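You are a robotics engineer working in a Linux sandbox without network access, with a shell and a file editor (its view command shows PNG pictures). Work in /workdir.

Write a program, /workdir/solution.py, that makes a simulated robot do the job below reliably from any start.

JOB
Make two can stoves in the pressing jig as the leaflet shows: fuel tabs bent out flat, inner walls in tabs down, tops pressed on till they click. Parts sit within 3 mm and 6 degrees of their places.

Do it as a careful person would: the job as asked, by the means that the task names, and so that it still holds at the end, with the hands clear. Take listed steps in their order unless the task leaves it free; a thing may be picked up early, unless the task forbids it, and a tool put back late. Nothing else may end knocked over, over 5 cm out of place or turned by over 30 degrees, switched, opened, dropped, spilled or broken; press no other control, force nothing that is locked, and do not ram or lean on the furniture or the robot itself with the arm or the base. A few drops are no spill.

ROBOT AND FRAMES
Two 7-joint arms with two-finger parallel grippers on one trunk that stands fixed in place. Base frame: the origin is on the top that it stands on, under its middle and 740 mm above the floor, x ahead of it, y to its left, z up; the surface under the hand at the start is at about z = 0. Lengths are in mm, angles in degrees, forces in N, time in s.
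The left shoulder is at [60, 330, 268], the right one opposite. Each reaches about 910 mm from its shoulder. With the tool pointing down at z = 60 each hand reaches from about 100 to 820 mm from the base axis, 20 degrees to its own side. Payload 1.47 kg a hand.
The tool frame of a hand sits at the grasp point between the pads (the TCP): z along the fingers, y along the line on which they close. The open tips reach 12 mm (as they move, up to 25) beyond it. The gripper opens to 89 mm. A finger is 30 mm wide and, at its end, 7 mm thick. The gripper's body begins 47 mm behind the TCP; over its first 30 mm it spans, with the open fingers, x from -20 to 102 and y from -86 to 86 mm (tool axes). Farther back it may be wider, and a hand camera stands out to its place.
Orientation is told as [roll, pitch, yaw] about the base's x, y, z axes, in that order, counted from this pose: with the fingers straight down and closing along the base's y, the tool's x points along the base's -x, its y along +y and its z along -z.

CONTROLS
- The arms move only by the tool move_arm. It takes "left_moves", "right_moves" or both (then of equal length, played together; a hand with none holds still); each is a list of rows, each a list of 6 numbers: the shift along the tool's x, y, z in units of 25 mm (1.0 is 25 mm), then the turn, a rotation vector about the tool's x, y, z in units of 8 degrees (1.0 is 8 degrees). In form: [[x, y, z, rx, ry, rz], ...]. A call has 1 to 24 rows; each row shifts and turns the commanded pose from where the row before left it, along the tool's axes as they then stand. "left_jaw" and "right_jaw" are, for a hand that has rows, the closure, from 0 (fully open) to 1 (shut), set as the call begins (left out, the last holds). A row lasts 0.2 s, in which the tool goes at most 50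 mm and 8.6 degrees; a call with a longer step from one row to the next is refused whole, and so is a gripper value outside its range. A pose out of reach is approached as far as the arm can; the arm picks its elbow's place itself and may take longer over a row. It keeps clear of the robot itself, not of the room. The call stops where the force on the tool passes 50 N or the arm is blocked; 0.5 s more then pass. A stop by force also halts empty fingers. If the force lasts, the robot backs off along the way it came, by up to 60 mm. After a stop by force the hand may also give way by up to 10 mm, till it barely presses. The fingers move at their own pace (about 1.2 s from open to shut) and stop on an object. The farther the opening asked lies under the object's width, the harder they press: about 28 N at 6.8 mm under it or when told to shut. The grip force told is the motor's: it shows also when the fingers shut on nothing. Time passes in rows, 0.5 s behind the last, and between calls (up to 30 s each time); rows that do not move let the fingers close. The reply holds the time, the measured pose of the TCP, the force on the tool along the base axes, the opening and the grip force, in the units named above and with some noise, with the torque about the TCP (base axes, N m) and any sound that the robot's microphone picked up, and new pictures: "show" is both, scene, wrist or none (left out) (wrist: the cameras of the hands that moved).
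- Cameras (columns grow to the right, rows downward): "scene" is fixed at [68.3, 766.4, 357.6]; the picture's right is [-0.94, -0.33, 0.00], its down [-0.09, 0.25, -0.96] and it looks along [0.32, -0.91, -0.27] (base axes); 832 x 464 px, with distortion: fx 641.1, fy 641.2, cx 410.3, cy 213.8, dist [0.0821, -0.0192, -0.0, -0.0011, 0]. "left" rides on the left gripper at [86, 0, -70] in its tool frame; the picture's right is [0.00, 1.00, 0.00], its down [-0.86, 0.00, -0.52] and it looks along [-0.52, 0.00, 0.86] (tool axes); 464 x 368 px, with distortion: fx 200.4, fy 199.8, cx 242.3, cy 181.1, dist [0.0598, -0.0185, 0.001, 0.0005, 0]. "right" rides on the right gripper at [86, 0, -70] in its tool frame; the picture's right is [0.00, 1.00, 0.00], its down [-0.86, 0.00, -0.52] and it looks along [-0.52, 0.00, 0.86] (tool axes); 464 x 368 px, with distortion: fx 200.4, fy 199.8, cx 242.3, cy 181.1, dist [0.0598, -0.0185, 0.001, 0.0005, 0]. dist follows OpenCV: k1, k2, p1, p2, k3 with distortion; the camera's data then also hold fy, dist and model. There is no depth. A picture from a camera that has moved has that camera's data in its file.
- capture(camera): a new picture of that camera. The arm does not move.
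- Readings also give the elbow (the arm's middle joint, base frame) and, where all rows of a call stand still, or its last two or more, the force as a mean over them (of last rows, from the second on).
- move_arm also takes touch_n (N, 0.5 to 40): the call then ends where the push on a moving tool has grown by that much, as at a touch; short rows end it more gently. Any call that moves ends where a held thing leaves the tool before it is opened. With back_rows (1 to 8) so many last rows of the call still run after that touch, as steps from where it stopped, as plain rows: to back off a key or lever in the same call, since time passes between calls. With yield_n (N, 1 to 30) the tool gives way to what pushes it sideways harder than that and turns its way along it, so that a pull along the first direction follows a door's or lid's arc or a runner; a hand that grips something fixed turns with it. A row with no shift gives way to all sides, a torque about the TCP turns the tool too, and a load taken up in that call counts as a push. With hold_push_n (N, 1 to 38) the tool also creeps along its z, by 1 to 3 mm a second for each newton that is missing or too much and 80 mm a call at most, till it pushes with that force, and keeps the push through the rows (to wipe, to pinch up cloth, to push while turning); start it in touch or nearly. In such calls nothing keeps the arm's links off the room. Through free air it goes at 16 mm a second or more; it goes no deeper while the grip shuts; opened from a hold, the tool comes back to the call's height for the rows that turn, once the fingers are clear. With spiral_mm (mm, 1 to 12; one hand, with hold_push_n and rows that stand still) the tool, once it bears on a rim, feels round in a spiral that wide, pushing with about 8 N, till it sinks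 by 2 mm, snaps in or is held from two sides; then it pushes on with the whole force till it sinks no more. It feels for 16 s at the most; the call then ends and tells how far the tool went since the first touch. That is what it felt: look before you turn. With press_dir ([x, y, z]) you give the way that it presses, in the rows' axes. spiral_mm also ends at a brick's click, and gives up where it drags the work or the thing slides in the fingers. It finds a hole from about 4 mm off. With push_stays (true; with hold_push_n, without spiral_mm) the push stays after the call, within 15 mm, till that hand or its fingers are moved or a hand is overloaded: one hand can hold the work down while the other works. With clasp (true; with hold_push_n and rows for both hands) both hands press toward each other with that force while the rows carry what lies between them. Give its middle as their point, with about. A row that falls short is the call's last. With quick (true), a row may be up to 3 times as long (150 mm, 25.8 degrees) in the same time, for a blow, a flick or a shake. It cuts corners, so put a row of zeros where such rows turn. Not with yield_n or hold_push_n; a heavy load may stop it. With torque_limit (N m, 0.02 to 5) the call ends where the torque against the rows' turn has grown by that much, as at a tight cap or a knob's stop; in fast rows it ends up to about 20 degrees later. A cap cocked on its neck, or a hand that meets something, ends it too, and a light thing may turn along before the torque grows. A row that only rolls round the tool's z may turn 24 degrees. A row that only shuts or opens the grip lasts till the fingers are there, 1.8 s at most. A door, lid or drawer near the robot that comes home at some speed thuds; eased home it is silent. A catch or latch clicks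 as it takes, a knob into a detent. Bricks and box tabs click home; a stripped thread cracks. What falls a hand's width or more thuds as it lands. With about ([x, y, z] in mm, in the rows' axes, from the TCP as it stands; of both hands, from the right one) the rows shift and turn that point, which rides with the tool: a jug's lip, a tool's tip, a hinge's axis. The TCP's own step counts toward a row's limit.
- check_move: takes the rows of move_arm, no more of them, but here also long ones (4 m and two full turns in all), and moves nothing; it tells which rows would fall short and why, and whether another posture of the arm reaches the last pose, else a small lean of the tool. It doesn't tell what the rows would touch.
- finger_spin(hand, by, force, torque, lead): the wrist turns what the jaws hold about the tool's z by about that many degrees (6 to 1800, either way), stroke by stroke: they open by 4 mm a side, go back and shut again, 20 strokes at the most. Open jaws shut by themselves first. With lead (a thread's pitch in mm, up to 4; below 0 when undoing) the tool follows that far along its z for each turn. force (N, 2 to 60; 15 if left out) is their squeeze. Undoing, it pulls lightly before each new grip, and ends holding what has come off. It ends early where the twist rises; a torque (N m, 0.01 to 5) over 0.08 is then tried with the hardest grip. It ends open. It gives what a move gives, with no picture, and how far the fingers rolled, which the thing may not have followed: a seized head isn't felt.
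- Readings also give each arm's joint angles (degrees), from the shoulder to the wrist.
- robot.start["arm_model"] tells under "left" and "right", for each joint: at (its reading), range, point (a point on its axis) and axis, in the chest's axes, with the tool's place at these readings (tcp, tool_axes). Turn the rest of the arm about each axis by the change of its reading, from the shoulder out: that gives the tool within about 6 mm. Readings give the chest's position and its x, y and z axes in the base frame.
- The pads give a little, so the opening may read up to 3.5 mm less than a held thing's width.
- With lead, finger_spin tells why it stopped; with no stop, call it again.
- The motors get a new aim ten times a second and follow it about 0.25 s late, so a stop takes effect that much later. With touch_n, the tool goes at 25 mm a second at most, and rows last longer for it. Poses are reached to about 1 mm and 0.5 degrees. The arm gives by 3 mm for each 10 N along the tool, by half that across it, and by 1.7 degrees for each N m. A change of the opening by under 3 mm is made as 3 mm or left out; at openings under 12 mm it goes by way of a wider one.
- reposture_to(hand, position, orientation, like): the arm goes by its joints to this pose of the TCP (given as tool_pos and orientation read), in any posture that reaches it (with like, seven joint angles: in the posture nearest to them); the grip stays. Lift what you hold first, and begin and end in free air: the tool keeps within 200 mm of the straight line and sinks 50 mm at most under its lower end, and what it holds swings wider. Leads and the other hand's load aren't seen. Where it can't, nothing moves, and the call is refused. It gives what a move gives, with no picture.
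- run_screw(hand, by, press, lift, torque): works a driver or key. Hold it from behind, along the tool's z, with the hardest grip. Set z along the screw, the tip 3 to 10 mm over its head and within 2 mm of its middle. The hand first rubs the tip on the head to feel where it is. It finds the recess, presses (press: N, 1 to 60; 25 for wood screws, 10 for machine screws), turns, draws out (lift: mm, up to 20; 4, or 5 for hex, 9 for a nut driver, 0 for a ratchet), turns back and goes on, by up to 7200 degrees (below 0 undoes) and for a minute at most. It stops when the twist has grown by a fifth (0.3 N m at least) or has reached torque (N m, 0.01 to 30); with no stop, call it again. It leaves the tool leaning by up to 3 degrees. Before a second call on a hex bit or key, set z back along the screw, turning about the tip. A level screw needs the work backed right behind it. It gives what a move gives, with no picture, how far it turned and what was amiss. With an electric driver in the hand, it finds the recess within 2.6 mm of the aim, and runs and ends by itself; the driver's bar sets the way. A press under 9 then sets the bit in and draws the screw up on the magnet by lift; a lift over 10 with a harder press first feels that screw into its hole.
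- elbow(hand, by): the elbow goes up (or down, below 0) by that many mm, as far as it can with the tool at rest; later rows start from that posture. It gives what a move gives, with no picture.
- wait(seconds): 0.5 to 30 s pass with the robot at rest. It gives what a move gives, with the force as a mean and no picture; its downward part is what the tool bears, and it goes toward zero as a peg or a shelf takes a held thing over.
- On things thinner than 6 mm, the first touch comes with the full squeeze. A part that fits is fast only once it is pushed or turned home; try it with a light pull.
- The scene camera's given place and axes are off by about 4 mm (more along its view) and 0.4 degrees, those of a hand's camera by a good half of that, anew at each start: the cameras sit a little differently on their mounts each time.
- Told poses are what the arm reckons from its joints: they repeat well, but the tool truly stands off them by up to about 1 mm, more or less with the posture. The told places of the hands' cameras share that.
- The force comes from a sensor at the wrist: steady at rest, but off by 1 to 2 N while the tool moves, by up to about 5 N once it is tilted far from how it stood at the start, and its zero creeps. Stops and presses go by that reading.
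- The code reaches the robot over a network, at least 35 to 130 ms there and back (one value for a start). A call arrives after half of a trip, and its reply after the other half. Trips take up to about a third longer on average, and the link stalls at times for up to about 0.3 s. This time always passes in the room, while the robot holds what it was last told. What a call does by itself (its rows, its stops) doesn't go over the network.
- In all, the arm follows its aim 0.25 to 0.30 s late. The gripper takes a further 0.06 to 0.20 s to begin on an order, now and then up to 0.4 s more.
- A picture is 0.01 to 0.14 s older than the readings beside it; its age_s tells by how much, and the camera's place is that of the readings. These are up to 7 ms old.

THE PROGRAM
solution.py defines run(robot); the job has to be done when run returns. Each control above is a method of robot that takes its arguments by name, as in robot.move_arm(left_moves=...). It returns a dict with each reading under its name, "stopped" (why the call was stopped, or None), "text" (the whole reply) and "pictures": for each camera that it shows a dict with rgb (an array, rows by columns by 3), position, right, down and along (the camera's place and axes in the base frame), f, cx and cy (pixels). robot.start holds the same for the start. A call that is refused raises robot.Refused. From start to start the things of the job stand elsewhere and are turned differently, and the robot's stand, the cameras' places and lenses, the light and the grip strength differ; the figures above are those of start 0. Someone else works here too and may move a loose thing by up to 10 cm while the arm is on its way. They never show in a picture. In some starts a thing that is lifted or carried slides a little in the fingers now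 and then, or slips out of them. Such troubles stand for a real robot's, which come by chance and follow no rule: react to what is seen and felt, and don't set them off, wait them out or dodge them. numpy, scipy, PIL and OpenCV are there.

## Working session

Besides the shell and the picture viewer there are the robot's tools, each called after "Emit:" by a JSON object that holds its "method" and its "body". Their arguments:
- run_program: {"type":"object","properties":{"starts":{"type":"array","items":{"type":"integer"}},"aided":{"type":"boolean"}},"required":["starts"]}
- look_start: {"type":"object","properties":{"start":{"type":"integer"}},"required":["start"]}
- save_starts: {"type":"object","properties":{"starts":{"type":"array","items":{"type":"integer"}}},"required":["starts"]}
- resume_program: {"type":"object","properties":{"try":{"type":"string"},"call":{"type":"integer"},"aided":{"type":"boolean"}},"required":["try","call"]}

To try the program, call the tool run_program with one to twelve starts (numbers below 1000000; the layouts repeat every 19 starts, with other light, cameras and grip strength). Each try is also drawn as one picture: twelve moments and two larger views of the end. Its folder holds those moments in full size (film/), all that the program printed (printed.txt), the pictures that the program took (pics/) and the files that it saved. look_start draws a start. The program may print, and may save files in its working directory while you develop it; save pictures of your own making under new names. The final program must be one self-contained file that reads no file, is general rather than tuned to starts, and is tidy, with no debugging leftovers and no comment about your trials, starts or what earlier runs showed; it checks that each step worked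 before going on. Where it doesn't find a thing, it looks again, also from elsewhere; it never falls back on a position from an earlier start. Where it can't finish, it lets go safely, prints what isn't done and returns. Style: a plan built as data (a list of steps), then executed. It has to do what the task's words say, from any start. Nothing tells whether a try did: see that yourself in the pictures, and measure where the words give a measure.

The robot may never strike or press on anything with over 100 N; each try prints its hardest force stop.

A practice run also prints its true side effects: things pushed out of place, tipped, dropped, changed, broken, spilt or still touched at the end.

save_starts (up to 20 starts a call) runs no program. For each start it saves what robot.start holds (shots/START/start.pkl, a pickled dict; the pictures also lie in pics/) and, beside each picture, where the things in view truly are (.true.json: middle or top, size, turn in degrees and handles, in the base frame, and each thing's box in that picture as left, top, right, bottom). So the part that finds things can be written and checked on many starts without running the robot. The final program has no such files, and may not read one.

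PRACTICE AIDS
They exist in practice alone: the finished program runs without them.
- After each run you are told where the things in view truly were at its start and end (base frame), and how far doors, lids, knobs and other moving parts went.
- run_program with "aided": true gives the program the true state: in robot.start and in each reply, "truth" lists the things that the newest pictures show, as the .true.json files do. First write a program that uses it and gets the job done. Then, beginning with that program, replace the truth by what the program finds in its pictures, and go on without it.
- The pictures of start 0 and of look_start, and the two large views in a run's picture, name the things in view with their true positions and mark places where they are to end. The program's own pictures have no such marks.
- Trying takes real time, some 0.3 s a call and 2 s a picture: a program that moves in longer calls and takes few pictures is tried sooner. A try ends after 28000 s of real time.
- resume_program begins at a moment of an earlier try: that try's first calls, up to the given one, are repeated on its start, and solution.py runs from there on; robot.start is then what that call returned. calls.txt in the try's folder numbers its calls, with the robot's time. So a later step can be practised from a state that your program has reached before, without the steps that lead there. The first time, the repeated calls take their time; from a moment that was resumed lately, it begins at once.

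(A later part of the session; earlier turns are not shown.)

```bash
cd /workdir; python3 -c "
import json,pickle
for s in range(19):
    th={}
    for c in ['scene','right','left']:
        for t in json.load(open(f'shots/{s}/pics/000_{c}.true.json'))['things']: th[t['name']]=t
    d=pickle.load(open(f'shots/{s}/start.pkl','rb'))
    print('==',s,d['left_tool_pos'],d['right_tool_pos'],d['left_orientation'],d['right_orientation'],d['chest position'],d['pictures']['scene']['position'])
    for n,t in th.items():
        if 'tab' in n: print('   ',n,t['centre'],t['handles'],t['axis'],t['pivot'],t['now'],t['shut_open'])
        else: print('   ',n,t['centre'],t.get('size'),t.get('yaw'),t.get('tilt'),t.get('foot_top_z'))
"
```

```text
== 0 [402.7, 228.7, 270.4] [378.4, -102.4, 299.4] [0.0, 0.0, 0.1] [0.0, 0.0, 0.0] [-0.0, -0.2, 267.9] [ 68.3 766.4 357.6]
    green can bottom [449.0, -75.0, 23.0] [60.0, 60.0, 27.0] -59.0 0 [9.0, 36.0]
    green inner wall [201.0, 151.0, 27.0] [43.0, 43.0, 36.0] -97.0 0 [9.0, 45.0]
    yellow can bottom [443.0, 27.0, 23.0] [60.0, 60.0, 27.0] 94.0 0 [9.0, 36.0]
    yellow inner wall [170.0, -256.0, 23.0] [43.0, 43.0, 36.0] 69.0 17 [-2.0, 49.0]
    green can top [352.0, 288.0, 27.0] [57.0, 57.0, 35.0] -124.0 0 [9.0, 44.0]
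    yellow can top [335.0, -355.0, 27.0] [57.0, 57.0, 35.0] -90.0 0 [9.0, 44.0]
    pressing jig [335.0, -55.0, 24.0] [250.0, 110.0, 30.0] -90.0 0 [9.0, 39.0]
    stove making board [335.0, -55.0, 15.0] [740.0, 300.0, 29.0] -90.0 0 [0.0, 29.0]
    stove leaflet [610.0, -55.0, 133.0] [420.0, 193.0, 265.0] -90.0 0 [0.0, 265.0]
    three dot green fuel tab [206.0, 130.0, 42.0] [[207.0, 129.0, 43.0]] [0.97, 0.25, 0.0] [206.0, 131.0, 39.0] 25.0 [0.0, 90.0]
    checked dish towel [636.0, 402.0, 24.0] None None None None
== 1 [381.1, 88.5, 321.3] [365.9, -283.4, 338.0] [0.0, 0.0, 0.0] [0.0, 0.0, 0.0] [0.1, -0.0, 267.9] [ 12.2 930.6 606.8]
    green can bottom [441.0, -251.0, 23.0] [60.0, 60.0, 27.0] -166.0 0 [9.0, 36.0]
    green inner wall [265.0, 85.0, 27.0] [43.0, 43.0, 36.0] 90.0 0 [9.0, 45.0]
    yellow can bottom [439.0, -84.0, 23.0] [60.0, 60.0, 27.0] -2.0 0 [9.0, 36.0]
    yellow inner wall [265.0, -295.0, 27.0] [43.0, 43.0, 36.0] 90.0 0 [9.0, 45.0]
    green can top [345.0, 169.0, 27.0] [57.0, 57.0, 35.0] 165.0 0 [9.0, 44.0]
    yellow can top [335.0, -405.0, 27.0] [57.0, 57.0, 35.0] -90.0 0 [9.0, 44.0]
    three dot green fuel tab [257.0, 105.0, 42.0] [[257.0, 106.0, 43.0]] [-0.93, -0.37, 0.0] [258.0, 104.0, 39.0] 25.0 [0.0, 90.0]
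    one dot green fuel tab [251.0, 68.0, 42.0] [[251.0, 68.0, 43.0]] [0.78, -0.62, 0.0] [252.0, 69.0, 39.0] 25.0 [0.0, 90.0]
    one dot yellow fuel tab [252.0, -312.0, 42.0] [[251.0, -312.0, 43.0]] [0.78, -0.62, 0.0] [252.0, -311.0, 39.0] 25.0 [0.0, 90.0]
    pressing jig [335.0, -105.0, 24.0] [250.0, 110.0, 30.0] -90.0 0 [9.0, 39.0]
    stove leaflet [611.0, -79.0, 133.0] [420.0, 193.0, 265.0] -91.0 0 [0.0, 265.0]
    stove making board [335.0, -105.0, 15.0] [740.0, 300.0, 29.0] -90.0 0 [0.0, 29.0]
== 2 [409.3, 216.9, 323.5] [432.7, -165.0, 255.0] [0.0, 0.0, 0.1] [0.0, 0.0, 0.0] [0.1, 0.1, 268.1] [ 48.9 388.1 901.5]
    green can bottom [440.0, -101.0, 23.0] [60.0, 60.0, 27.0] -13.0 0 [9.0, 36.0]
    green inner wall [199.0, 26.0, 27.0] [43.0, 43.0, 36.0] 81.0 0 [9.0, 45.0]
    yellow can bottom [444.0, 5.0, 23.0] [60.0, 60.0, 27.0] -169.0 0 [9.0, 36.0]
    yellow inner wall [194.0, -329.0, 27.0] [43.0, 43.0, 36.0] -177.0 0 [9.0, 45.0]
    green can top [319.0, 274.0, 18.0] [57.0, 57.0, 35.0] -155.0 0 [0.0, 35.0]
    yellow can top [335.0, -455.0, 27.0] [57.0, 57.0, 35.0] -90.0 0 [9.0, 44.0]
    stove leaflet [604.0, -136.0, 133.0] [420.0, 193.0, 265.0] -92.0 0 [0.0, 265.0]
    pressing jig [335.0, -155.0, 24.0] [250.0, 110.0, 30.0] -90.0 0 [9.0, 39.0]
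    stove making board [335.0, -155.0, 15.0] [740.0, 300.0, 29.0] -90.0 0 [0.0, 29.0]
    two dot green fuel tab [220.0, 20.0, 42.0] [[220.0, 19.0, 43.0]] [0.3, 0.95, 0.0] [218.0, 20.0, 39.0] 25.0 [0.0, 90.0]
    checked dish towel [636.0, 302.0, 24.0] None None None None
== 3 [426.5, 256.1, 282.0] [372.0, -123.1, 338.9] [0.0, 0.0, 0.0] [0.0, 0.0, 0.0] [-0.1, 0.1, 268.0] [-44.6 406.2 848.2]
    green can bottom [444.0, -125.0, 23.0] [60.0, 60.0, 27.0] -154.0 0 [9.0, 36.0]
    green inner wall [200.0, 156.0, 27.0] [43.0, 43.0, 36.0] -91.0 0 [9.0, 45.0]
    yellow can bottom [395.0, 145.0, 23.0] [60.0, 60.0, 27.0] -90.0 0 [9.0, 36.0]
    yellow inner wall [172.0, -252.0, 24.0] [43.0, 43.0, 36.0] 93.0 18 [0.0, 48.0]
    green can top [325.0, 300.0, 27.0] [57.0, 57.0, 35.0] 159.0 0 [9.0, 44.0]
    yellow can top [335.0, -355.0, 27.0] [57.0, 57.0, 35.0] -90.0 0 [9.0, 44.0]
    pressing jig [335.0, -55.0, 24.0] [250.0, 110.0, 30.0] -90.0 0 [9.0, 39.0]
    one dot green fuel tab [214.0, 173.0, 42.0] [[214.0, 173.0, 43.0]] [-0.77, 0.63, 0.0] [213.0, 172.0, 39.0] 25.0 [0.0, 90.0]
    stove making board [335.0, -55.0, 15.0] [740.0, 300.0, 29.0] -90.0 0 [0.0, 29.0]
    three dot green fuel tab [208.0, 136.0, 42.0] [[208.0, 135.0, 43.0]] [0.93, 0.36, 0.0] [207.0, 137.0, 39.0] 25.0 [0.0, 90.0]
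    stove leaflet [610.0, -44.0, 133.0] [420.0, 193.0, 265.0] -91.0 0 [0.0, 265.0]
    checked dish towel [636.0, 402.0, 24.0] None None None None
    one dot yellow fuel tab [155.0, -270.0, 34.0] [[155.0, -270.0, 35.0]] [0.77, -0.58, 0.25] [157.0, -268.0, 31.0] 25.0 [0.0, 90.0]
== 4 [459.7, 373.1, 257.1] [388.2, -50.5, 320.2] [0.0, 0.0, 0.0] [0.0, 0.0, 0.0] [-0.1, 0.1, 267.9] [-95.3   6.8 788.4]
    green can bottom [442.0, -112.0, 23.0] [60.0, 60.0, 27.0] 80.0 0 [9.0, 36.0]
    green inner wall [209.0, 252.0, 27.0] [43.0, 43.0, 36.0] 16.0 0 [9.0, 45.0]
    yellow can bottom [441.0, 137.0, 23.0] [60.0, 60.0, 27.0] 67.0 0 [9.0, 36.0]
    yellow inner wall [194.0, -169.0, 27.0] [43.0, 43.0, 36.0] -66.0 0 [9.0, 45.0]
    green can top [311.0, 379.0, 27.0] [57.0, 57.0, 35.0] -54.0 0 [9.0, 44.0]
    yellow can top [335.0, -255.0, 27.0] [57.0, 57.0, 35.0] -90.0 0 [9.0, 44.0]
    pressing jig [335.0, 45.0, 24.0] [250.0, 110.0, 30.0] -90.0 0 [9.0, 39.0]
    checked dish towel [636.0, 502.0, 24.0] None None None None
    stove leaflet [604.0, 52.0, 133.0] [420.0, 193.0, 265.0] -89.0 0 [0.0, 265.0]
    stove making board [335.0, 45.0, 15.0] [740.0, 300.0, 29.0] -90.0 0 [0.0, 29.0]
== 5 [370.3, 277.6, 334.5] [389.0, -41.2, 318.4] [0.0, 0.0, 0.0] [0.0, 0.0, 0.2] [0.0, -0.1, 268.0] [-69.8 429.5 855.9]
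    green can bottom [398.0, -53.0, 23.0] [60.0, 60.0, 27.0] 162.0 0 [9.0, 36.0]
    green inner wall [150.0, 186.0, 27.0] [43.0, 43.0, 36.0] -72.0 0 [9.0, 45.0]
    yellow can bottom [319.0, 171.0, 23.0] [60.0, 60.0, 27.0] -14.0 0 [9.0, 36.0]
    yellow inner wall [125.0, -198.0, 24.0] [43.0, 43.0, 36.0] 132.0 21 [-3.0, 52.0]
    green can top [264.0, 321.0, 27.0] [57.0, 57.0, 35.0] 37.0 0 [9.0, 44.0]
    yellow can top [285.0, -305.0, 27.0] [57.0, 57.0, 35.0] -90.0 0 [9.0, 44.0]
    stove leaflet [555.0, -37.0, 133.0] [420.0, 193.0, 265.0] -88.0 0 [0.0, 265.0]
    pressing jig [285.0, -5.0, 24.0] [250.0, 110.0, 30.0] -90.0 0 [9.0, 39.0]
    stove making board [285.0, -5.0, 15.0] [740.0, 300.0, 29.0] -90.0 0 [0.0, 29.0]
    three dot green fuel tab [164.0, 169.0, 42.0] [[164.0, 169.0, 43.0]] [0.77, 0.64, 0.0] [163.0, 170.0, 39.0] 25.0 [0.0, 90.0]
    checked dish towel [586.0, 452.0, 24.0] None None None None
    one dot yellow fuel tab [122.0, -220.0, 39.0] [[121.0, -220.0, 40.0]] [0.93, 0.1, 0.35] [122.0, -218.0, 36.0] 25.0 [0.0, 90.0]
== 6 [437.5, 151.3, 278.1] [437.9, -148.5, 257.9] [0.0, 0.1, 0.1] [0.1, 0.1, 0.0] [0.1, -0.0, 267.9] [-120.4  258.7  881.3]
    green can bottom [397.0, -114.0, 23.0] [60.0, 60.0, 27.0] 148.0 0 [9.0, 36.0]
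    green inner wall [124.0, 45.0, 24.0] [43.0, 43.0, 36.0] 170.0 19 [-1.0, 49.0]
    yellow can bottom [339.0, 62.0, 23.0] [60.0, 60.0, 27.0] 103.0 0 [9.0, 36.0]
    yellow inner wall [215.0, -345.0, 27.0] [43.0, 43.0, 36.0] 90.0 0 [9.0, 45.0]
    green can top [262.0, 212.0, 27.0] [57.0, 57.0, 35.0] -31.0 0 [9.0, 44.0]
    yellow can top [285.0, -455.0, 27.0] [57.0, 57.0, 35.0] -90.0 0 [9.0, 44.0]
    stove leaflet [552.0, -100.0, 133.0] [420.0, 193.0, 265.0] -90.0 0 [0.0, 265.0]
    pressing jig [285.0, -155.0, 24.0] [250.0, 110.0, 30.0] -90.0 0 [9.0, 39.0]
    stove making board [285.0, -155.0, 15.0] [740.0, 300.0, 29.0] -90.0 0 [0.0, 29.0]
    checked dish towel [586.0, 302.0, 24.0] None None None None
== 7 [341.6, 191.4, 340.8] [384.3, -72.3, 333.1] [0.0, 0.1, 0.0] [0.1, 0.0, 0.1] [-0.0, 0.2, 268.0] [-168.2  508.2  729.9]
    green can bottom [432.0, -252.0, 23.0] [60.0, 60.0, 27.0] 152.0 0 [9.0, 36.0]
    green inner wall [265.0, 135.0, 27.0] [43.0, 43.0, 36.0] 90.0 0 [9.0, 45.0]
    yellow can bottom [365.0, 143.0, 23.0] [60.0, 60.0, 27.0] -78.0 0 [9.0, 36.0]
    yellow inner wall [265.0, -245.0, 27.0] [43.0, 43.0, 36.0] 90.0 0 [9.0, 45.0]
    green can top [347.0, 357.0, 18.0] [57.0, 57.0, 35.0] 166.0 0 [0.0, 35.0]
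    yellow can top [335.0, -355.0, 27.0] [57.0, 57.0, 35.0] -90.0 0 [9.0, 44.0]
    two dot green fuel tab [287.0, 132.0, 42.0] [[287.0, 132.0, 43.0]] [0.15, 0.99, 0.0] [285.0, 132.0, 39.0] 25.0 [0.0, 90.0]
    three dot green fuel tab [257.0, 155.0, 42.0] [[257.0, 156.0, 43.0]] [-0.93, -0.37, 0.0] [258.0, 154.0, 39.0] 25.0 [0.0, 90.0]
    pressing jig [335.0, -55.0, 24.0] [250.0, 110.0, 30.0] -90.0 0 [9.0, 39.0]
    stove making board [335.0, -55.0, 15.0] [740.0, 300.0, 29.0] -90.0 0 [0.0, 29.0]
    stove leaflet [609.0, -98.0, 133.0] [420.0, 193.0, 265.0] -91.0 0 [0.0, 265.0]
    one dot yellow fuel tab [251.0, -262.0, 42.0] [[251.0, -262.0, 43.0]] [0.78, -0.62, 0.0] [252.0, -261.0, 39.0] 25.0 [0.0, 90.0]
== 8 [379.5, 345.6, 290.9] [462.6, -8.7, 353.0] [0.1, 0.0, 0.0] [0.0, 0.0, 0.0] [-0.1, 0.1, 267.9] [  99.8  -69.7 1020.7]
    green can bottom [425.0, -152.0, 23.0] [60.0, 60.0, 27.0] -113.0 0 [9.0, 36.0]
    green inner wall [265.0, 235.0, 27.0] [43.0, 43.0, 36.0] 90.0 0 [9.0, 45.0]
    yellow can bottom [421.0, 255.0, 23.0] [60.0, 60.0, 27.0] 176.0 0 [9.0, 36.0]
    yellow inner wall [176.0, -152.0, 25.0] [43.0, 43.0, 36.0] 116.0 22 [-3.0, 52.0]
    green can top [303.0, 411.0, 27.0] [57.0, 57.0, 35.0] 98.0 0 [9.0, 44.0]
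    yellow can top [335.0, -255.0, 27.0] [57.0, 57.0, 35.0] -90.0 0 [9.0, 44.0]
    two dot green fuel tab [287.0, 232.0, 42.0] [[287.0, 232.0, 43.0]] [0.15, 0.99, 0.0] [285.0, 232.0, 39.0] 25.0 [0.0, 90.0]
    one dot green fuel tab [251.0, 218.0, 42.0] [[251.0, 218.0, 43.0]] [0.78, -0.62, 0.0] [252.0, 219.0, 39.0] 25.0 [0.0, 90.0]
    stove leaflet [611.0, 123.0, 133.0] [420.0, 193.0, 265.0] -90.0 0 [0.0, 265.0]
    pressing jig [335.0, 45.0, 24.0] [250.0, 110.0, 30.0] -90.0 0 [9.0, 39.0]
    stove making board [335.0, 45.0, 15.0] [740.0, 300.0, 29.0] -90.0 0 [0.0, 29.0]
    checked dish towel [636.0, 502.0, 24.0] None None None None
== 9 [440.5, 141.3, 262.2] [358.6, -158.5, 359.2] [0.0, 0.0, -0.1] [0.1, 0.0, -0.2] [-0.1, 0.1, 267.9] [ -21.3  202.2 1288.4]
    green can bottom [358.0, -245.0, 23.0] [60.0, 60.0, 27.0] -157.0 0 [9.0, 36.0]
    green inner wall [221.0, 149.0, 27.0] [43.0, 43.0, 36.0] 107.0 0 [9.0, 45.0]
    yellow can bottom [442.0, -77.0, 23.0] [60.0, 60.0, 27.0] 159.0 0 [9.0, 36.0]
    yellow inner wall [192.0, -262.0, 27.0] [43.0, 43.0, 36.0] 179.0 0 [9.0, 45.0]
    green can top [317.0, 219.0, 27.0] [57.0, 57.0, 35.0] 41.0 0 [9.0, 44.0]
    yellow can top [335.0, -355.0, 27.0] [57.0, 57.0, 35.0] -90.0 0 [9.0, 44.0]
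    stove leaflet [609.0, -42.0, 133.0] [420.0, 193.0, 265.0] -90.0 0 [0.0, 265.0]
    three dot green fuel tab [208.0, 166.0, 42.0] [[207.0, 167.0, 43.0]] [-0.79, -0.62, 0.0] [208.0, 165.0, 39.0] 25.0 [0.0, 90.0]
    pressing jig [335.0, -55.0, 24.0] [250.0, 110.0, 30.0] -90.0 0 [9.0, 39.0]
    stove making board [335.0, -55.0, 15.0] [740.0, 300.0, 29.0] -90.0 0 [0.0, 29.0]
    one dot yellow fuel tab [209.0, -276.0, 42.0] [[209.0, -276.0, 43.0]] [0.63, 0.77, 0.0] [208.0, -275.0, 39.0] 25.0 [0.0, 90.0]
    checked dish towel [636.0, 402.0, 24.0] None None None None
== 10 [371.4, 123.3, 318.0] [347.6, -180.0, 337.1] [0.0, 0.0, 0.0] [0.0, 0.0, 0.0] [0.1, -0.1, 267.9] [-99.2 -12.7 785.7]
    green can bottom [329.0, -285.0, 23.0] [60.0, 60.0, 27.0] -141.0 0 [9.0, 36.0]
    green inner wall [125.0, 84.0, 24.0] [43.0, 43.0, 36.0] 61.0 21 [-3.0, 52.0]
    yellow can bottom [380.0, 111.0, 23.0] [60.0, 60.0, 27.0] 70.0 0 [9.0, 36.0]
    yellow inner wall [215.0, -295.0, 27.0] [43.0, 43.0, 36.0] 90.0 0 [9.0, 45.0]
    green can top [261.0, 289.0, 22.0] [57.0, 57.0, 35.0] -129.0 11 [-2.0, 47.0]
    yellow can top [285.0, -405.0, 27.0] [57.0, 57.0, 35.0] -90.0 0 [9.0, 44.0]
    pressing jig [285.0, -105.0, 24.0] [250.0, 110.0, 30.0] -90.0 0 [9.0, 39.0]
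    stove leaflet [564.0, -177.0, 133.0] [420.0, 193.0, 265.0] -91.0 0 [0.0, 265.0]
    stove making board [285.0, -105.0, 15.0] [740.0, 300.0, 29.0] -90.0 0 [0.0, 29.0]
    one dot yellow fuel tab [201.0, -312.0, 42.0] [[201.0, -312.0, 43.0]] [0.78, -0.62, 0.0] [202.0, -311.0, 39.0] 25.0 [0.0, 90.0]
    checked dish towel [586.0, 352.0, 24.0] None None None None
== 11 [382.5, 259.8, 308.6] [451.1, -103.0, 283.3] [0.1, -0.2, 0.3] [0.0, -0.1, -0.1] [0.1, 0.0, 267.9] [-12.4 535.3 791. ]
    green can bottom [395.0, -255.0, 23.0] [60.0, 60.0, 27.0] -90.0 0 [9.0, 36.0]
    green inner wall [265.0, 135.0, 27.0] [43.0, 43.0, 36.0] 90.0 0 [9.0, 45.0]
    yellow can bottom [351.0, 155.0, 23.0] [60.0, 60.0, 27.0] -166.0 0 [9.0, 36.0]
    yellow inner wall [188.0, -230.0, 27.0] [43.0, 43.0, 36.0] 61.0 0 [9.0, 45.0]
    green can top [338.0, 329.0, 24.0] [57.0, 57.0, 35.0] -96.0 14 [-1.0, 48.0]
    yellow can top [315.0, -235.0, 27.0] [57.0, 57.0, 35.0] 69.0 0 [9.0, 44.0]
    stove leaflet [608.0, -60.0, 133.0] [420.0, 193.0, 265.0] -91.0 0 [0.0, 265.0]
    pressing jig [335.0, -55.0, 24.0] [250.0, 110.0, 30.0] -90.0 0 [9.0, 39.0]
    stove making board [335.0, -55.0, 15.0] [740.0, 300.0, 29.0] -90.0 0 [0.0, 29.0]
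    two dot green fuel tab [287.0, 132.0, 42.0] [[287.0, 132.0, 43.0]] [0.15, 0.99, 0.0] [285.0, 132.0, 39.0] 25.0 [0.0, 90.0]
    one dot green fuel tab [251.0, 118.0, 42.0] [[251.0, 118.0, 43.0]] [0.78, -0.62, 0.0] [252.0, 119.0, 39.0] 25.0 [0.0, 90.0]
    checked dish towel [636.0, 402.0, 24.0] None None None None
== 12 [477.2, 370.3, 258.1] [492.4, -25.7, 255.9] [-0.1, -0.1, 0.2] [0.0, 0.0, -0.1] [0.0, 0.1, 268.1] [-24.4 -69.6 963.2]
    green can bottom [331.0, -137.0, 23.0] [60.0, 60.0, 27.0] 175.0 0 [9.0, 36.0]
    green inner wall [214.0, 222.0, 27.0] [43.0, 43.0, 36.0] -21.0 0 [9.0, 45.0]
    yellow can bottom [436.0, 86.0, 23.0] [60.0, 60.0, 27.0] 85.0 0 [9.0, 36.0]
    yellow inner wall [226.0, -138.0, 27.0] [43.0, 43.0, 36.0] 169.0 0 [9.0, 45.0]
    green can top [300.0, 364.0, 27.0] [57.0, 57.0, 35.0] -32.0 0 [9.0, 44.0]
    yellow can top [335.0, -255.0, 27.0] [57.0, 57.0, 35.0] -90.0 0 [9.0, 44.0]
    stove leaflet [609.0, 14.0, 133.0] [420.0, 193.0, 265.0] -89.0 0 [0.0, 265.0]
    pressing jig [335.0, 45.0, 24.0] [250.0, 110.0, 30.0] -90.0 0 [9.0, 39.0]
    stove making board [335.0, 45.0, 15.0] [740.0, 300.0, 29.0] -90.0 0 [0.0, 29.0]
    checked dish towel [636.0, 502.0, 24.0] None None None None
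    green camp t-shirt [596.0, -385.0, 35.0] None None None None
== 13 [426.5, 180.5, 281.4] [360.1, -155.1, 325.0] [-0.1, 0.0, 0.1] [0.0, -0.1, -0.1] [-0.2, 0.1, 267.9] [-36.4  34.  984.8]
    green can bottom [436.0, -218.0, 23.0] [60.0, 60.0, 27.0] 87.0 0 [9.0, 36.0]
    green inner wall [228.0, 99.0, 27.0] [43.0, 43.0, 36.0] 26.0 0 [9.0, 45.0]
    yellow can bottom [358.0, 88.0, 23.0] [60.0, 60.0, 27.0] 139.0 0 [9.0, 36.0]
    yellow inner wall [265.0, -295.0, 27.0] [43.0, 43.0, 36.0] 90.0 0 [9.0, 45.0]
    green can top [362.0, 285.0, 23.0] [57.0, 57.0, 35.0] -173.0 12 [-1.0, 47.0]
    yellow can top [335.0, -405.0, 27.0] [57.0, 57.0, 35.0] -90.0 0 [9.0, 44.0]
    pressing jig [335.0, -105.0, 24.0] [250.0, 110.0, 30.0] -90.0 0 [9.0, 39.0]
    three dot green fuel tab [243.0, 115.0, 42.0] [[243.0, 116.0, 43.0]] [-0.74, 0.68, 0.0] [242.0, 114.0, 39.0] 25.0 [0.0, 90.0]
    stove making board [335.0, -105.0, 15.0] [740.0, 300.0, 29.0] -90.0 0 [0.0, 29.0]
    one dot green fuel tab [207.0, 104.0, 42.0] [[206.0, 104.0, 43.0]] [-0.22, -0.98, 0.0] [208.0, 104.0, 39.0] 25.0 [0.0, 90.0]
    one dot yellow fuel tab [252.0, -312.0, 42.0] [[251.0, -312.0, 43.0]] [0.78, -0.62, 0.0] [252.0, -311.0, 39.0] 25.0 [0.0, 90.0]
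    stove leaflet [610.0, -74.0, 133.0] [420.0, 193.0, 265.0] -92.0 0 [0.0, 265.0]
    checked dish towel [636.0, 352.0, 24.0] None None None None
== 14 [432.2, 165.5, 282.8] [413.8, -207.7, 264.6] [0.0, 0.1, 0.0] [-0.1, 0.0, 0.1] [0.2, 0.1, 268.1] [-96.3  -2.5 787.1]
    green can bottom [377.0, -244.0, 23.0] [60.0, 60.0, 27.0] -90.0 0 [9.0, 36.0]
    green inner wall [165.0, 152.0, 23.0] [43.0, 43.0, 36.0] 20.0 14 [-1.0, 47.0]
    yellow can bottom [445.0, -30.0, 23.0] [60.0, 60.0, 27.0] 155.0 0 [9.0, 36.0]
    yellow inner wall [205.0, -247.0, 27.0] [43.0, 43.0, 36.0] -142.0 0 [9.0, 45.0]
    green can top [349.0, 230.0, 27.0] [57.0, 57.0, 35.0] -136.0 0 [9.0, 44.0]
    yellow can top [335.0, -355.0, 27.0] [57.0, 57.0, 35.0] -90.0 0 [9.0, 44.0]
    pressing jig [335.0, -55.0, 24.0] [250.0, 110.0, 30.0] -90.0 0 [9.0, 39.0]
    stove leaflet [608.0, -61.0, 133.0] [420.0, 193.0, 265.0] -88.0 0 [0.0, 265.0]
    stove making board [335.0, -55.0, 15.0] [740.0, 300.0, 29.0] -90.0 0 [0.0, 29.0]
    green camp t-shirt [596.0, -485.0, 35.0] None None None None
    checked dish towel [636.0, 402.0, 24.0] None None None None
== 15 [394.3, 243.1, 327.2] [376.9, -104.6, 320.3] [0.1, 0.0, 0.0] [0.0, -0.1, 0.2] [-0.1, 0.1, 268.2] [ 25.9 205.9 988.6]
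    green can bottom [358.0, -234.0, 23.0] [60.0, 60.0, 27.0] -59.0 0 [9.0, 36.0]
    green inner wall [203.0, 120.0, 27.0] [43.0, 43.0, 36.0] -29.0 0 [9.0, 45.0]
    yellow can bottom [340.0, 142.0, 23.0] [60.0, 60.0, 27.0] 104.0 0 [9.0, 36.0]
    yellow inner wall [222.0, -242.0, 27.0] [43.0, 43.0, 36.0] -144.0 0 [9.0, 45.0]
    green can top [353.0, 334.0, 23.0] [57.0, 57.0, 35.0] 79.0 12 [-1.0, 47.0]
    yellow can top [335.0, -355.0, 27.0] [57.0, 57.0, 35.0] -90.0 0 [9.0, 44.0]
    pressing jig [335.0, -55.0, 24.0] [250.0, 110.0, 30.0] -90.0 0 [9.0, 39.0]
    stove making board [335.0, -55.0, 15.0] [740.0, 300.0, 29.0] -90.0 0 [0.0, 29.0]
    stove leaflet [604.0, -82.0, 133.0] [420.0, 193.0, 265.0] -90.0 0 [0.0, 265.0]
    checked dish towel [636.0, 402.0, 24.0] None None None None
== 16 [462.2, 28.1, 360.1] [361.0, -289.7, 312.4] [0.0, -0.1, 0.1] [-0.2, -0.1, 0.1] [0.1, 0.1, 268.1] [-82.5 251.2 879.3]
    green can bottom [446.0, -289.0, 23.0] [60.0, 60.0, 27.0] -88.0 0 [9.0, 36.0]
    green inner wall [227.0, 47.0, 27.0] [43.0, 43.0, 36.0] 28.0 0 [9.0, 45.0]
    yellow can bottom [440.0, -157.0, 23.0] [60.0, 60.0, 27.0] 2.0 0 [9.0, 36.0]
    yellow inner wall [193.0, -338.0, 27.0] [43.0, 43.0, 36.0] 63.0 0 [9.0, 45.0]
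    green can top [315.0, 214.0, 27.0] [57.0, 57.0, 35.0] 121.0 0 [9.0, 44.0]
    yellow can top [335.0, -455.0, 27.0] [57.0, 57.0, 35.0] -90.0 0 [9.0, 44.0]
    two dot yellow fuel tab [211.0, -351.0, 42.0] [[211.0, -351.0, 43.0]] [0.58, 0.82, 0.0] [210.0, -350.0, 39.0] 25.0 [0.0, 90.0]
    pressing jig [335.0, -155.0, 24.0] [250.0, 110.0, 30.0] -90.0 0 [9.0, 39.0]
    stove leaflet [603.0, -102.0, 133.0] [420.0, 193.0, 265.0] -90.0 0 [0.0, 265.0]
    stove making board [335.0, -155.0, 15.0] [740.0, 300.0, 29.0] -90.0 0 [0.0, 29.0]
    two dot green fuel tab [234.0, 26.0, 42.0] [[234.0, 26.0, 43.0]] [0.95, 0.32, 0.0] [234.0, 28.0, 39.0] 25.0 [0.0, 90.0]
== 17 [414.7, 205.3, 269.7] [435.6, -158.6, 295.2] [0.1, 0.0, 0.0] [0.0, -0.1, -0.1] [-0.0, 0.2, 268.0] [ 89.4 614.6 615.6]
    green can bottom [437.0, -96.0, 23.0] [60.0, 60.0, 27.0] 100.0 0 [9.0, 36.0]
    green inner wall [203.0, 118.0, 27.0] [43.0, 43.0, 36.0] -152.0 0 [9.0, 45.0]
    yellow can bottom [448.0, 20.0, 23.0] [60.0, 60.0, 27.0] -127.0 0 [9.0, 36.0]
    yellow inner wall [265.0, -245.0, 27.0] [43.0, 43.0, 36.0] 90.0 0 [9.0, 45.0]
    green can top [335.0, 245.0, 27.0] [57.0, 57.0, 35.0] -90.0 0 [9.0, 44.0]
    yellow can top [335.0, -355.0, 27.0] [57.0, 57.0, 35.0] -90.0 0 [9.0, 44.0]
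    stove leaflet [612.0, -65.0, 133.0] [420.0, 193.0, 265.0] -88.0 0 [0.0, 265.0]
    two dot yellow fuel tab [287.0, -248.0, 42.0] [[287.0, -248.0, 43.0]] [0.15, 0.99, 0.0] [285.0, -248.0, 39.0] 25.0 [0.0, 90.0]
    pressing jig [335.0, -55.0, 24.0] [250.0, 110.0, 30.0] -90.0 0 [9.0, 39.0]
    one dot green fuel tab [224.0, 114.0, 42.0] [[225.0, 114.0, 43.0]] [0.18, 0.98, 0.0] [223.0, 114.0, 39.0] 25.0 [0.0, 90.0]
    stove making board [335.0, -55.0, 15.0] [740.0, 300.0, 29.0] -90.0 0 [0.0, 29.0]
    three dot green fuel tab [189.0, 101.0, 42.0] [[188.0, 101.0, 43.0]] [0.76, -0.65, 0.0] [190.0, 103.0, 39.0] 25.0 [0.0, 90.0]
    checked dish towel [636.0, 402.0, 24.0] None None None None
    green camp t-shirt [596.0, -485.0, 35.0] None None None None
== 18 [374.6, 271.8, 326.0] [388.6, -51.6, 343.3] [0.0, 0.0, 0.0] [0.1, -0.1, -0.1] [0.1, -0.1, 268.0] [  31.2 -120.4  964.1]
    green can bottom [433.0, -143.0, 23.0] [60.0, 60.0, 27.0] 9.0 0 [9.0, 36.0]
    green inner wall [265.0, 235.0, 27.0] [43.0, 43.0, 36.0] 90.0 0 [9.0, 45.0]
    yellow can bottom [380.0, 228.0, 23.0] [60.0, 60.0, 27.0] -44.0 0 [9.0, 36.0]
    yellow inner wall [265.0, -145.0, 27.0] [43.0, 43.0, 36.0] 90.0 0 [9.0, 45.0]
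    green can top [354.0, 362.0, 27.0] [57.0, 57.0, 35.0] 41.0 0 [9.0, 44.0]
    yellow can top [335.0, -255.0, 27.0] [57.0, 57.0, 35.0] -90.0 0 [9.0, 44.0]
    three dot green fuel tab [257.0, 255.0, 42.0] [[257.0, 256.0, 43.0]] [-0.93, -0.37, 0.0] [258.0, 254.0, 39.0] 25.0 [0.0, 90.0]
    one dot green fuel tab [251.0, 218.0, 42.0] [[251.0, 218.0, 43.0]] [0.78, -0.62, 0.0] [252.0, 219.0, 39.0] 25.0 [0.0, 90.0]
    two dot yellow fuel tab [287.0, -148.0, 42.0] [[287.0, -148.0, 43.0]] [0.15, 0.99, 0.0] [285.0, -148.0, 39.0] 25.0 [0.0, 90.0]
    pressing jig [335.0, 45.0, 24.0] [250.0, 110.0, 30.0] -90.0 0 [9.0, 39.0]
    one dot yellow fuel tab [251.0, -162.0, 42.0] [[251.0, -162.0, 43.0]] [0.78, -0.62, 0.0] [252.0, -161.0, 39.0] 25.0 [0.0, 90.0]
    stove making board [335.0, 45.0, 15.0] [740.0, 300.0, 29.0] -90.0 0 [0.0, 29.0]
    stove leaflet [609.0, 77.0, 133.0] [420.0, 193.0, 265.0] -90.0 0 [0.0, 265.0]
```

```bash
cd /workdir; python3 -c "
from PIL import Image
ims=[Image.open(f'shots/{s}/pics/000_scene.png') for s in range(19)]
for k in range(0,19,6):
    M=Image.new('RGB',(832*2,464*3))
    for i,im in enumerate(ims[k:k+6]): M.paste(im,((i%2)*832,(i//2)*464))
    M.save(f'pics/m{k}.png')
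im=ims[0].crop((90,80,380,340)).resize((1160,1040),Image.LANCZOS); im.save('pics/leaf.png')
"
```

```text
(no output)
```

View /workdir/pics/m0.png

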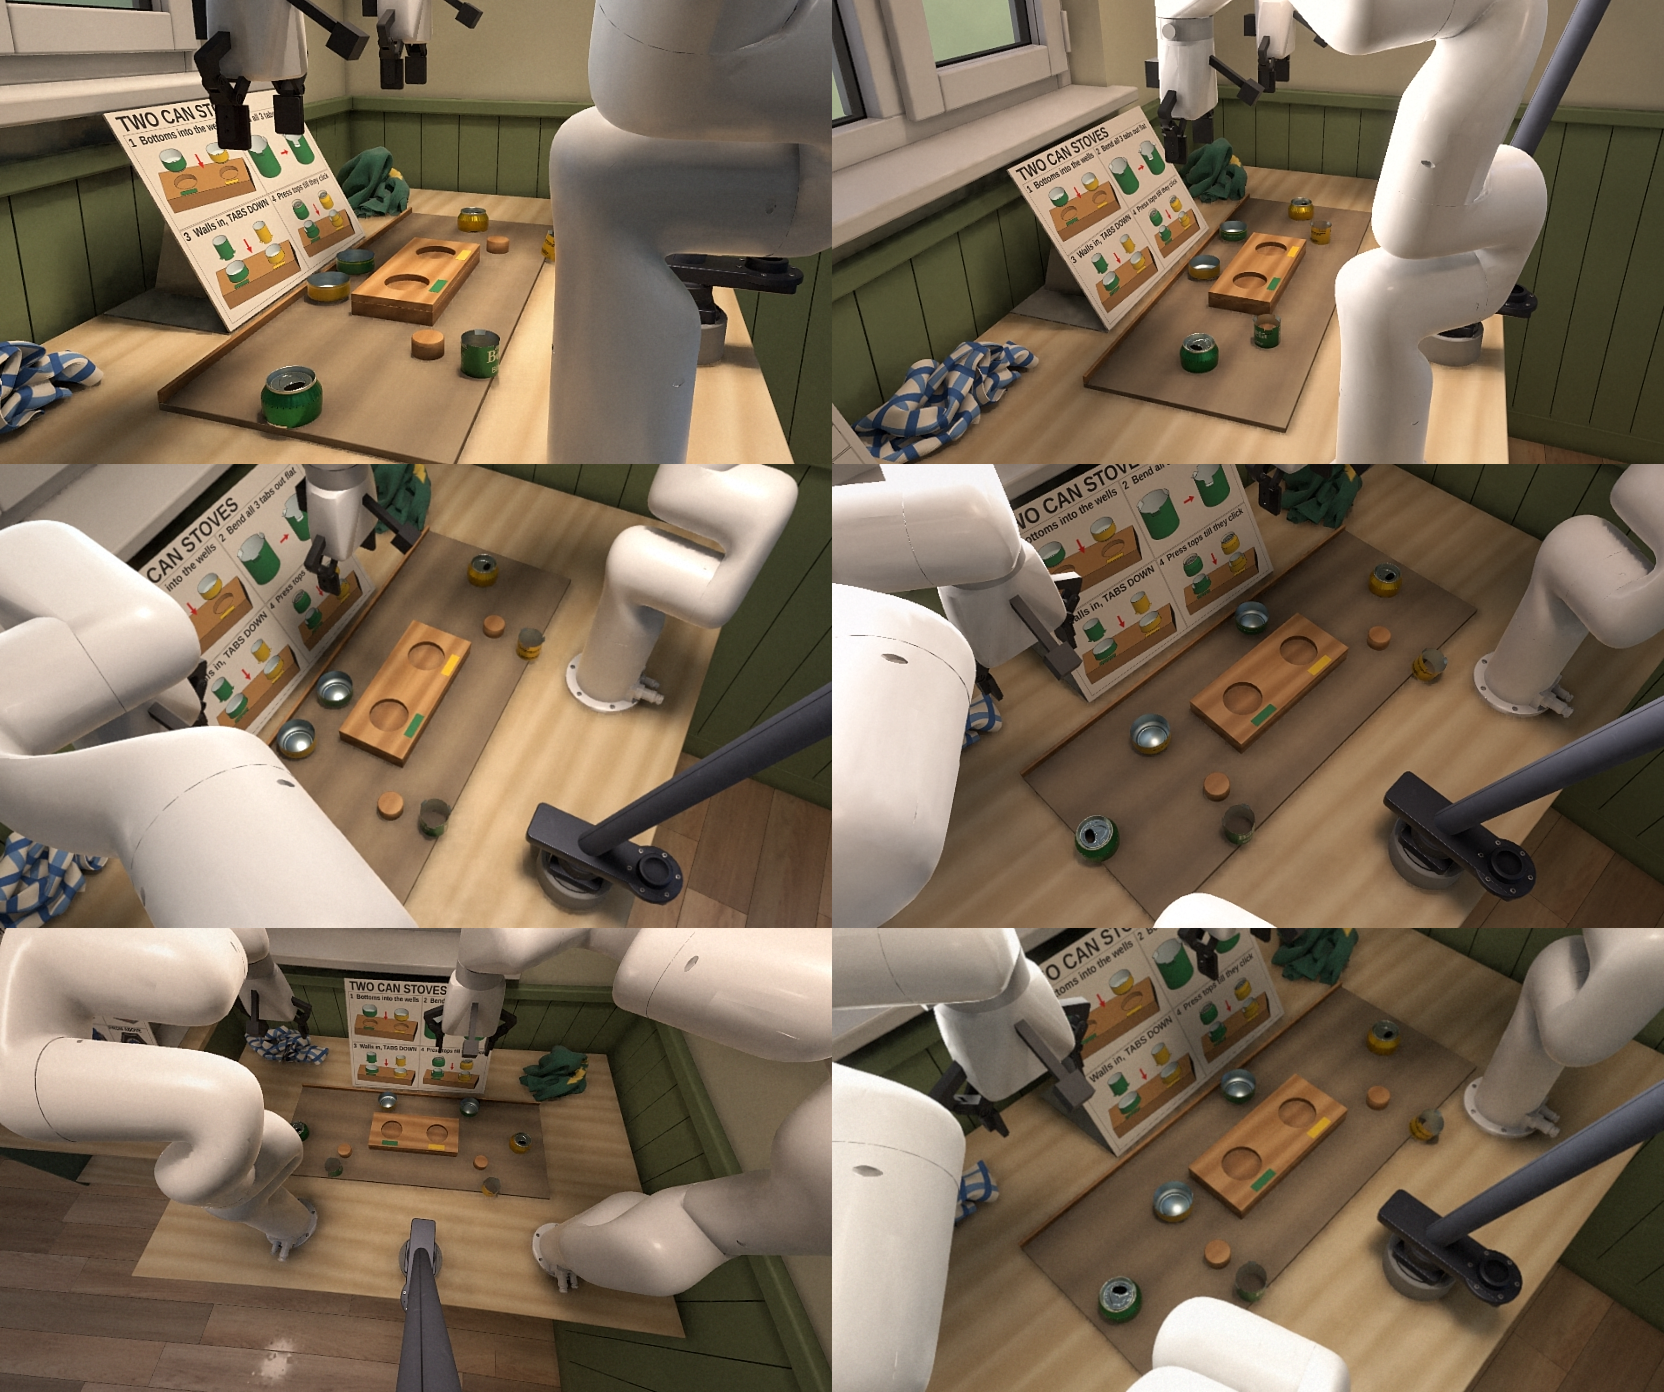

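View /workdir/pics/leaf.png

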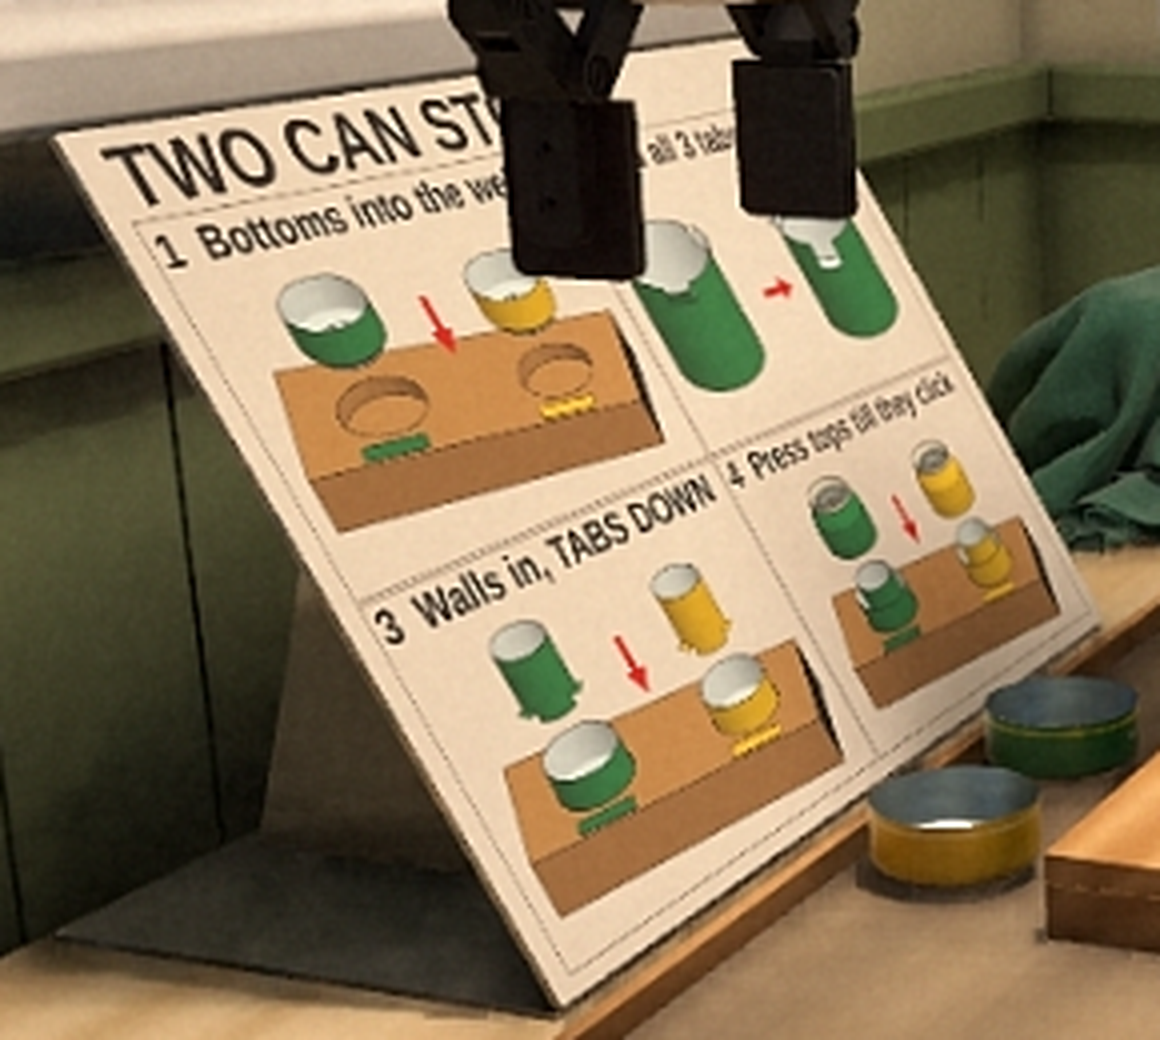

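Emit:
{"method": "look_start", "body": {"start": 18}}

```text
clock: 0.0
left_tool_pos: [374.6, 271.8, 326.0]
left_orientation: [0.0, 0.0, 0.0]
left_contact_force: [0.0, 0.0, 0.0]
left_moment: [0.0, 0.0, 0.0]
left_width: 88.7
left_finger_force: 0.0
left_joint angles: [79.5, -51.5, -43.5, 126.9, -32.7, 94.6, -134.0]
left_elbow: [57.9, 538.7, 480.1]
right_tool_pos: [388.6, -51.6, 343.3]
right_orientation: [0.1, -0.1, -0.1]
right_contact_force: [0.0, 0.0, 0.0]
right_moment: [0.0, 0.0, 0.0]
right_width: 88.7
right_finger_force: 0.1
right_joint angles: [36.2, -9.4, 3.7, 108.2, 0.6, 81.1, -140.2]
right_elbow: [60.8, -325.0, 565.9]
chest position: [0.1, -0.1, 268.0]
chest axes: [[1.0, 0.0, 0.0], [0.0, 1.0, 0.0], [0.0, 0.0, 1.0]]
pictures: runs/002_start18/pics/000_scene.png, runs/002_start18/pics/000_right.png, runs/002_start18/pics/000_left.png
```

View /workdir/runs/002_start18/pics/000_scene.png

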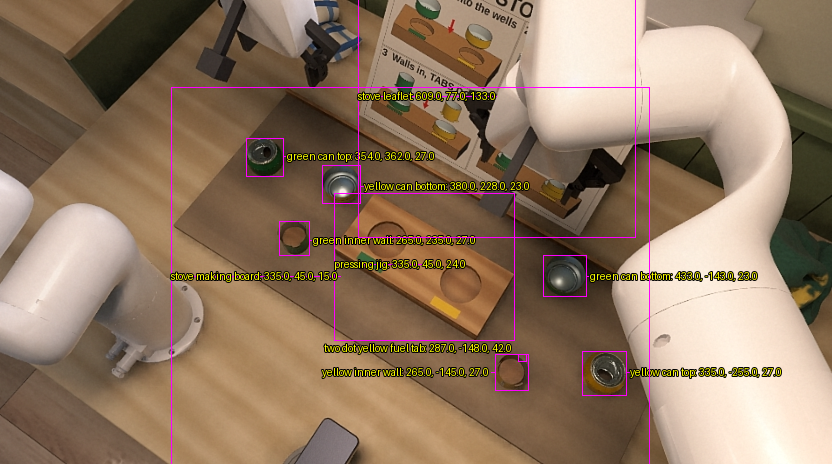

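```bash
cd /workdir; ls -R runs; python3 -c "
from PIL import Image
M=Image.new('RGB',(464*4,368*3))
for i,s in enumerate([0,1,7,12,18,10]):
    for j,c in enumerate(['right','left']):
        M.paste(Image.open(f'shots/{s}/pics/000_{c}.png'),(((i%2)*2+j)*464,(i//2)*368))
M.save('pics/w.png')
"
```

```text
runs:
002_start18

runs/002_start18:
pics

runs/002_start18/pics:
000_left.json
000_left.png
000_right.json
000_right.png
000_scene.json
000_scene.png
```

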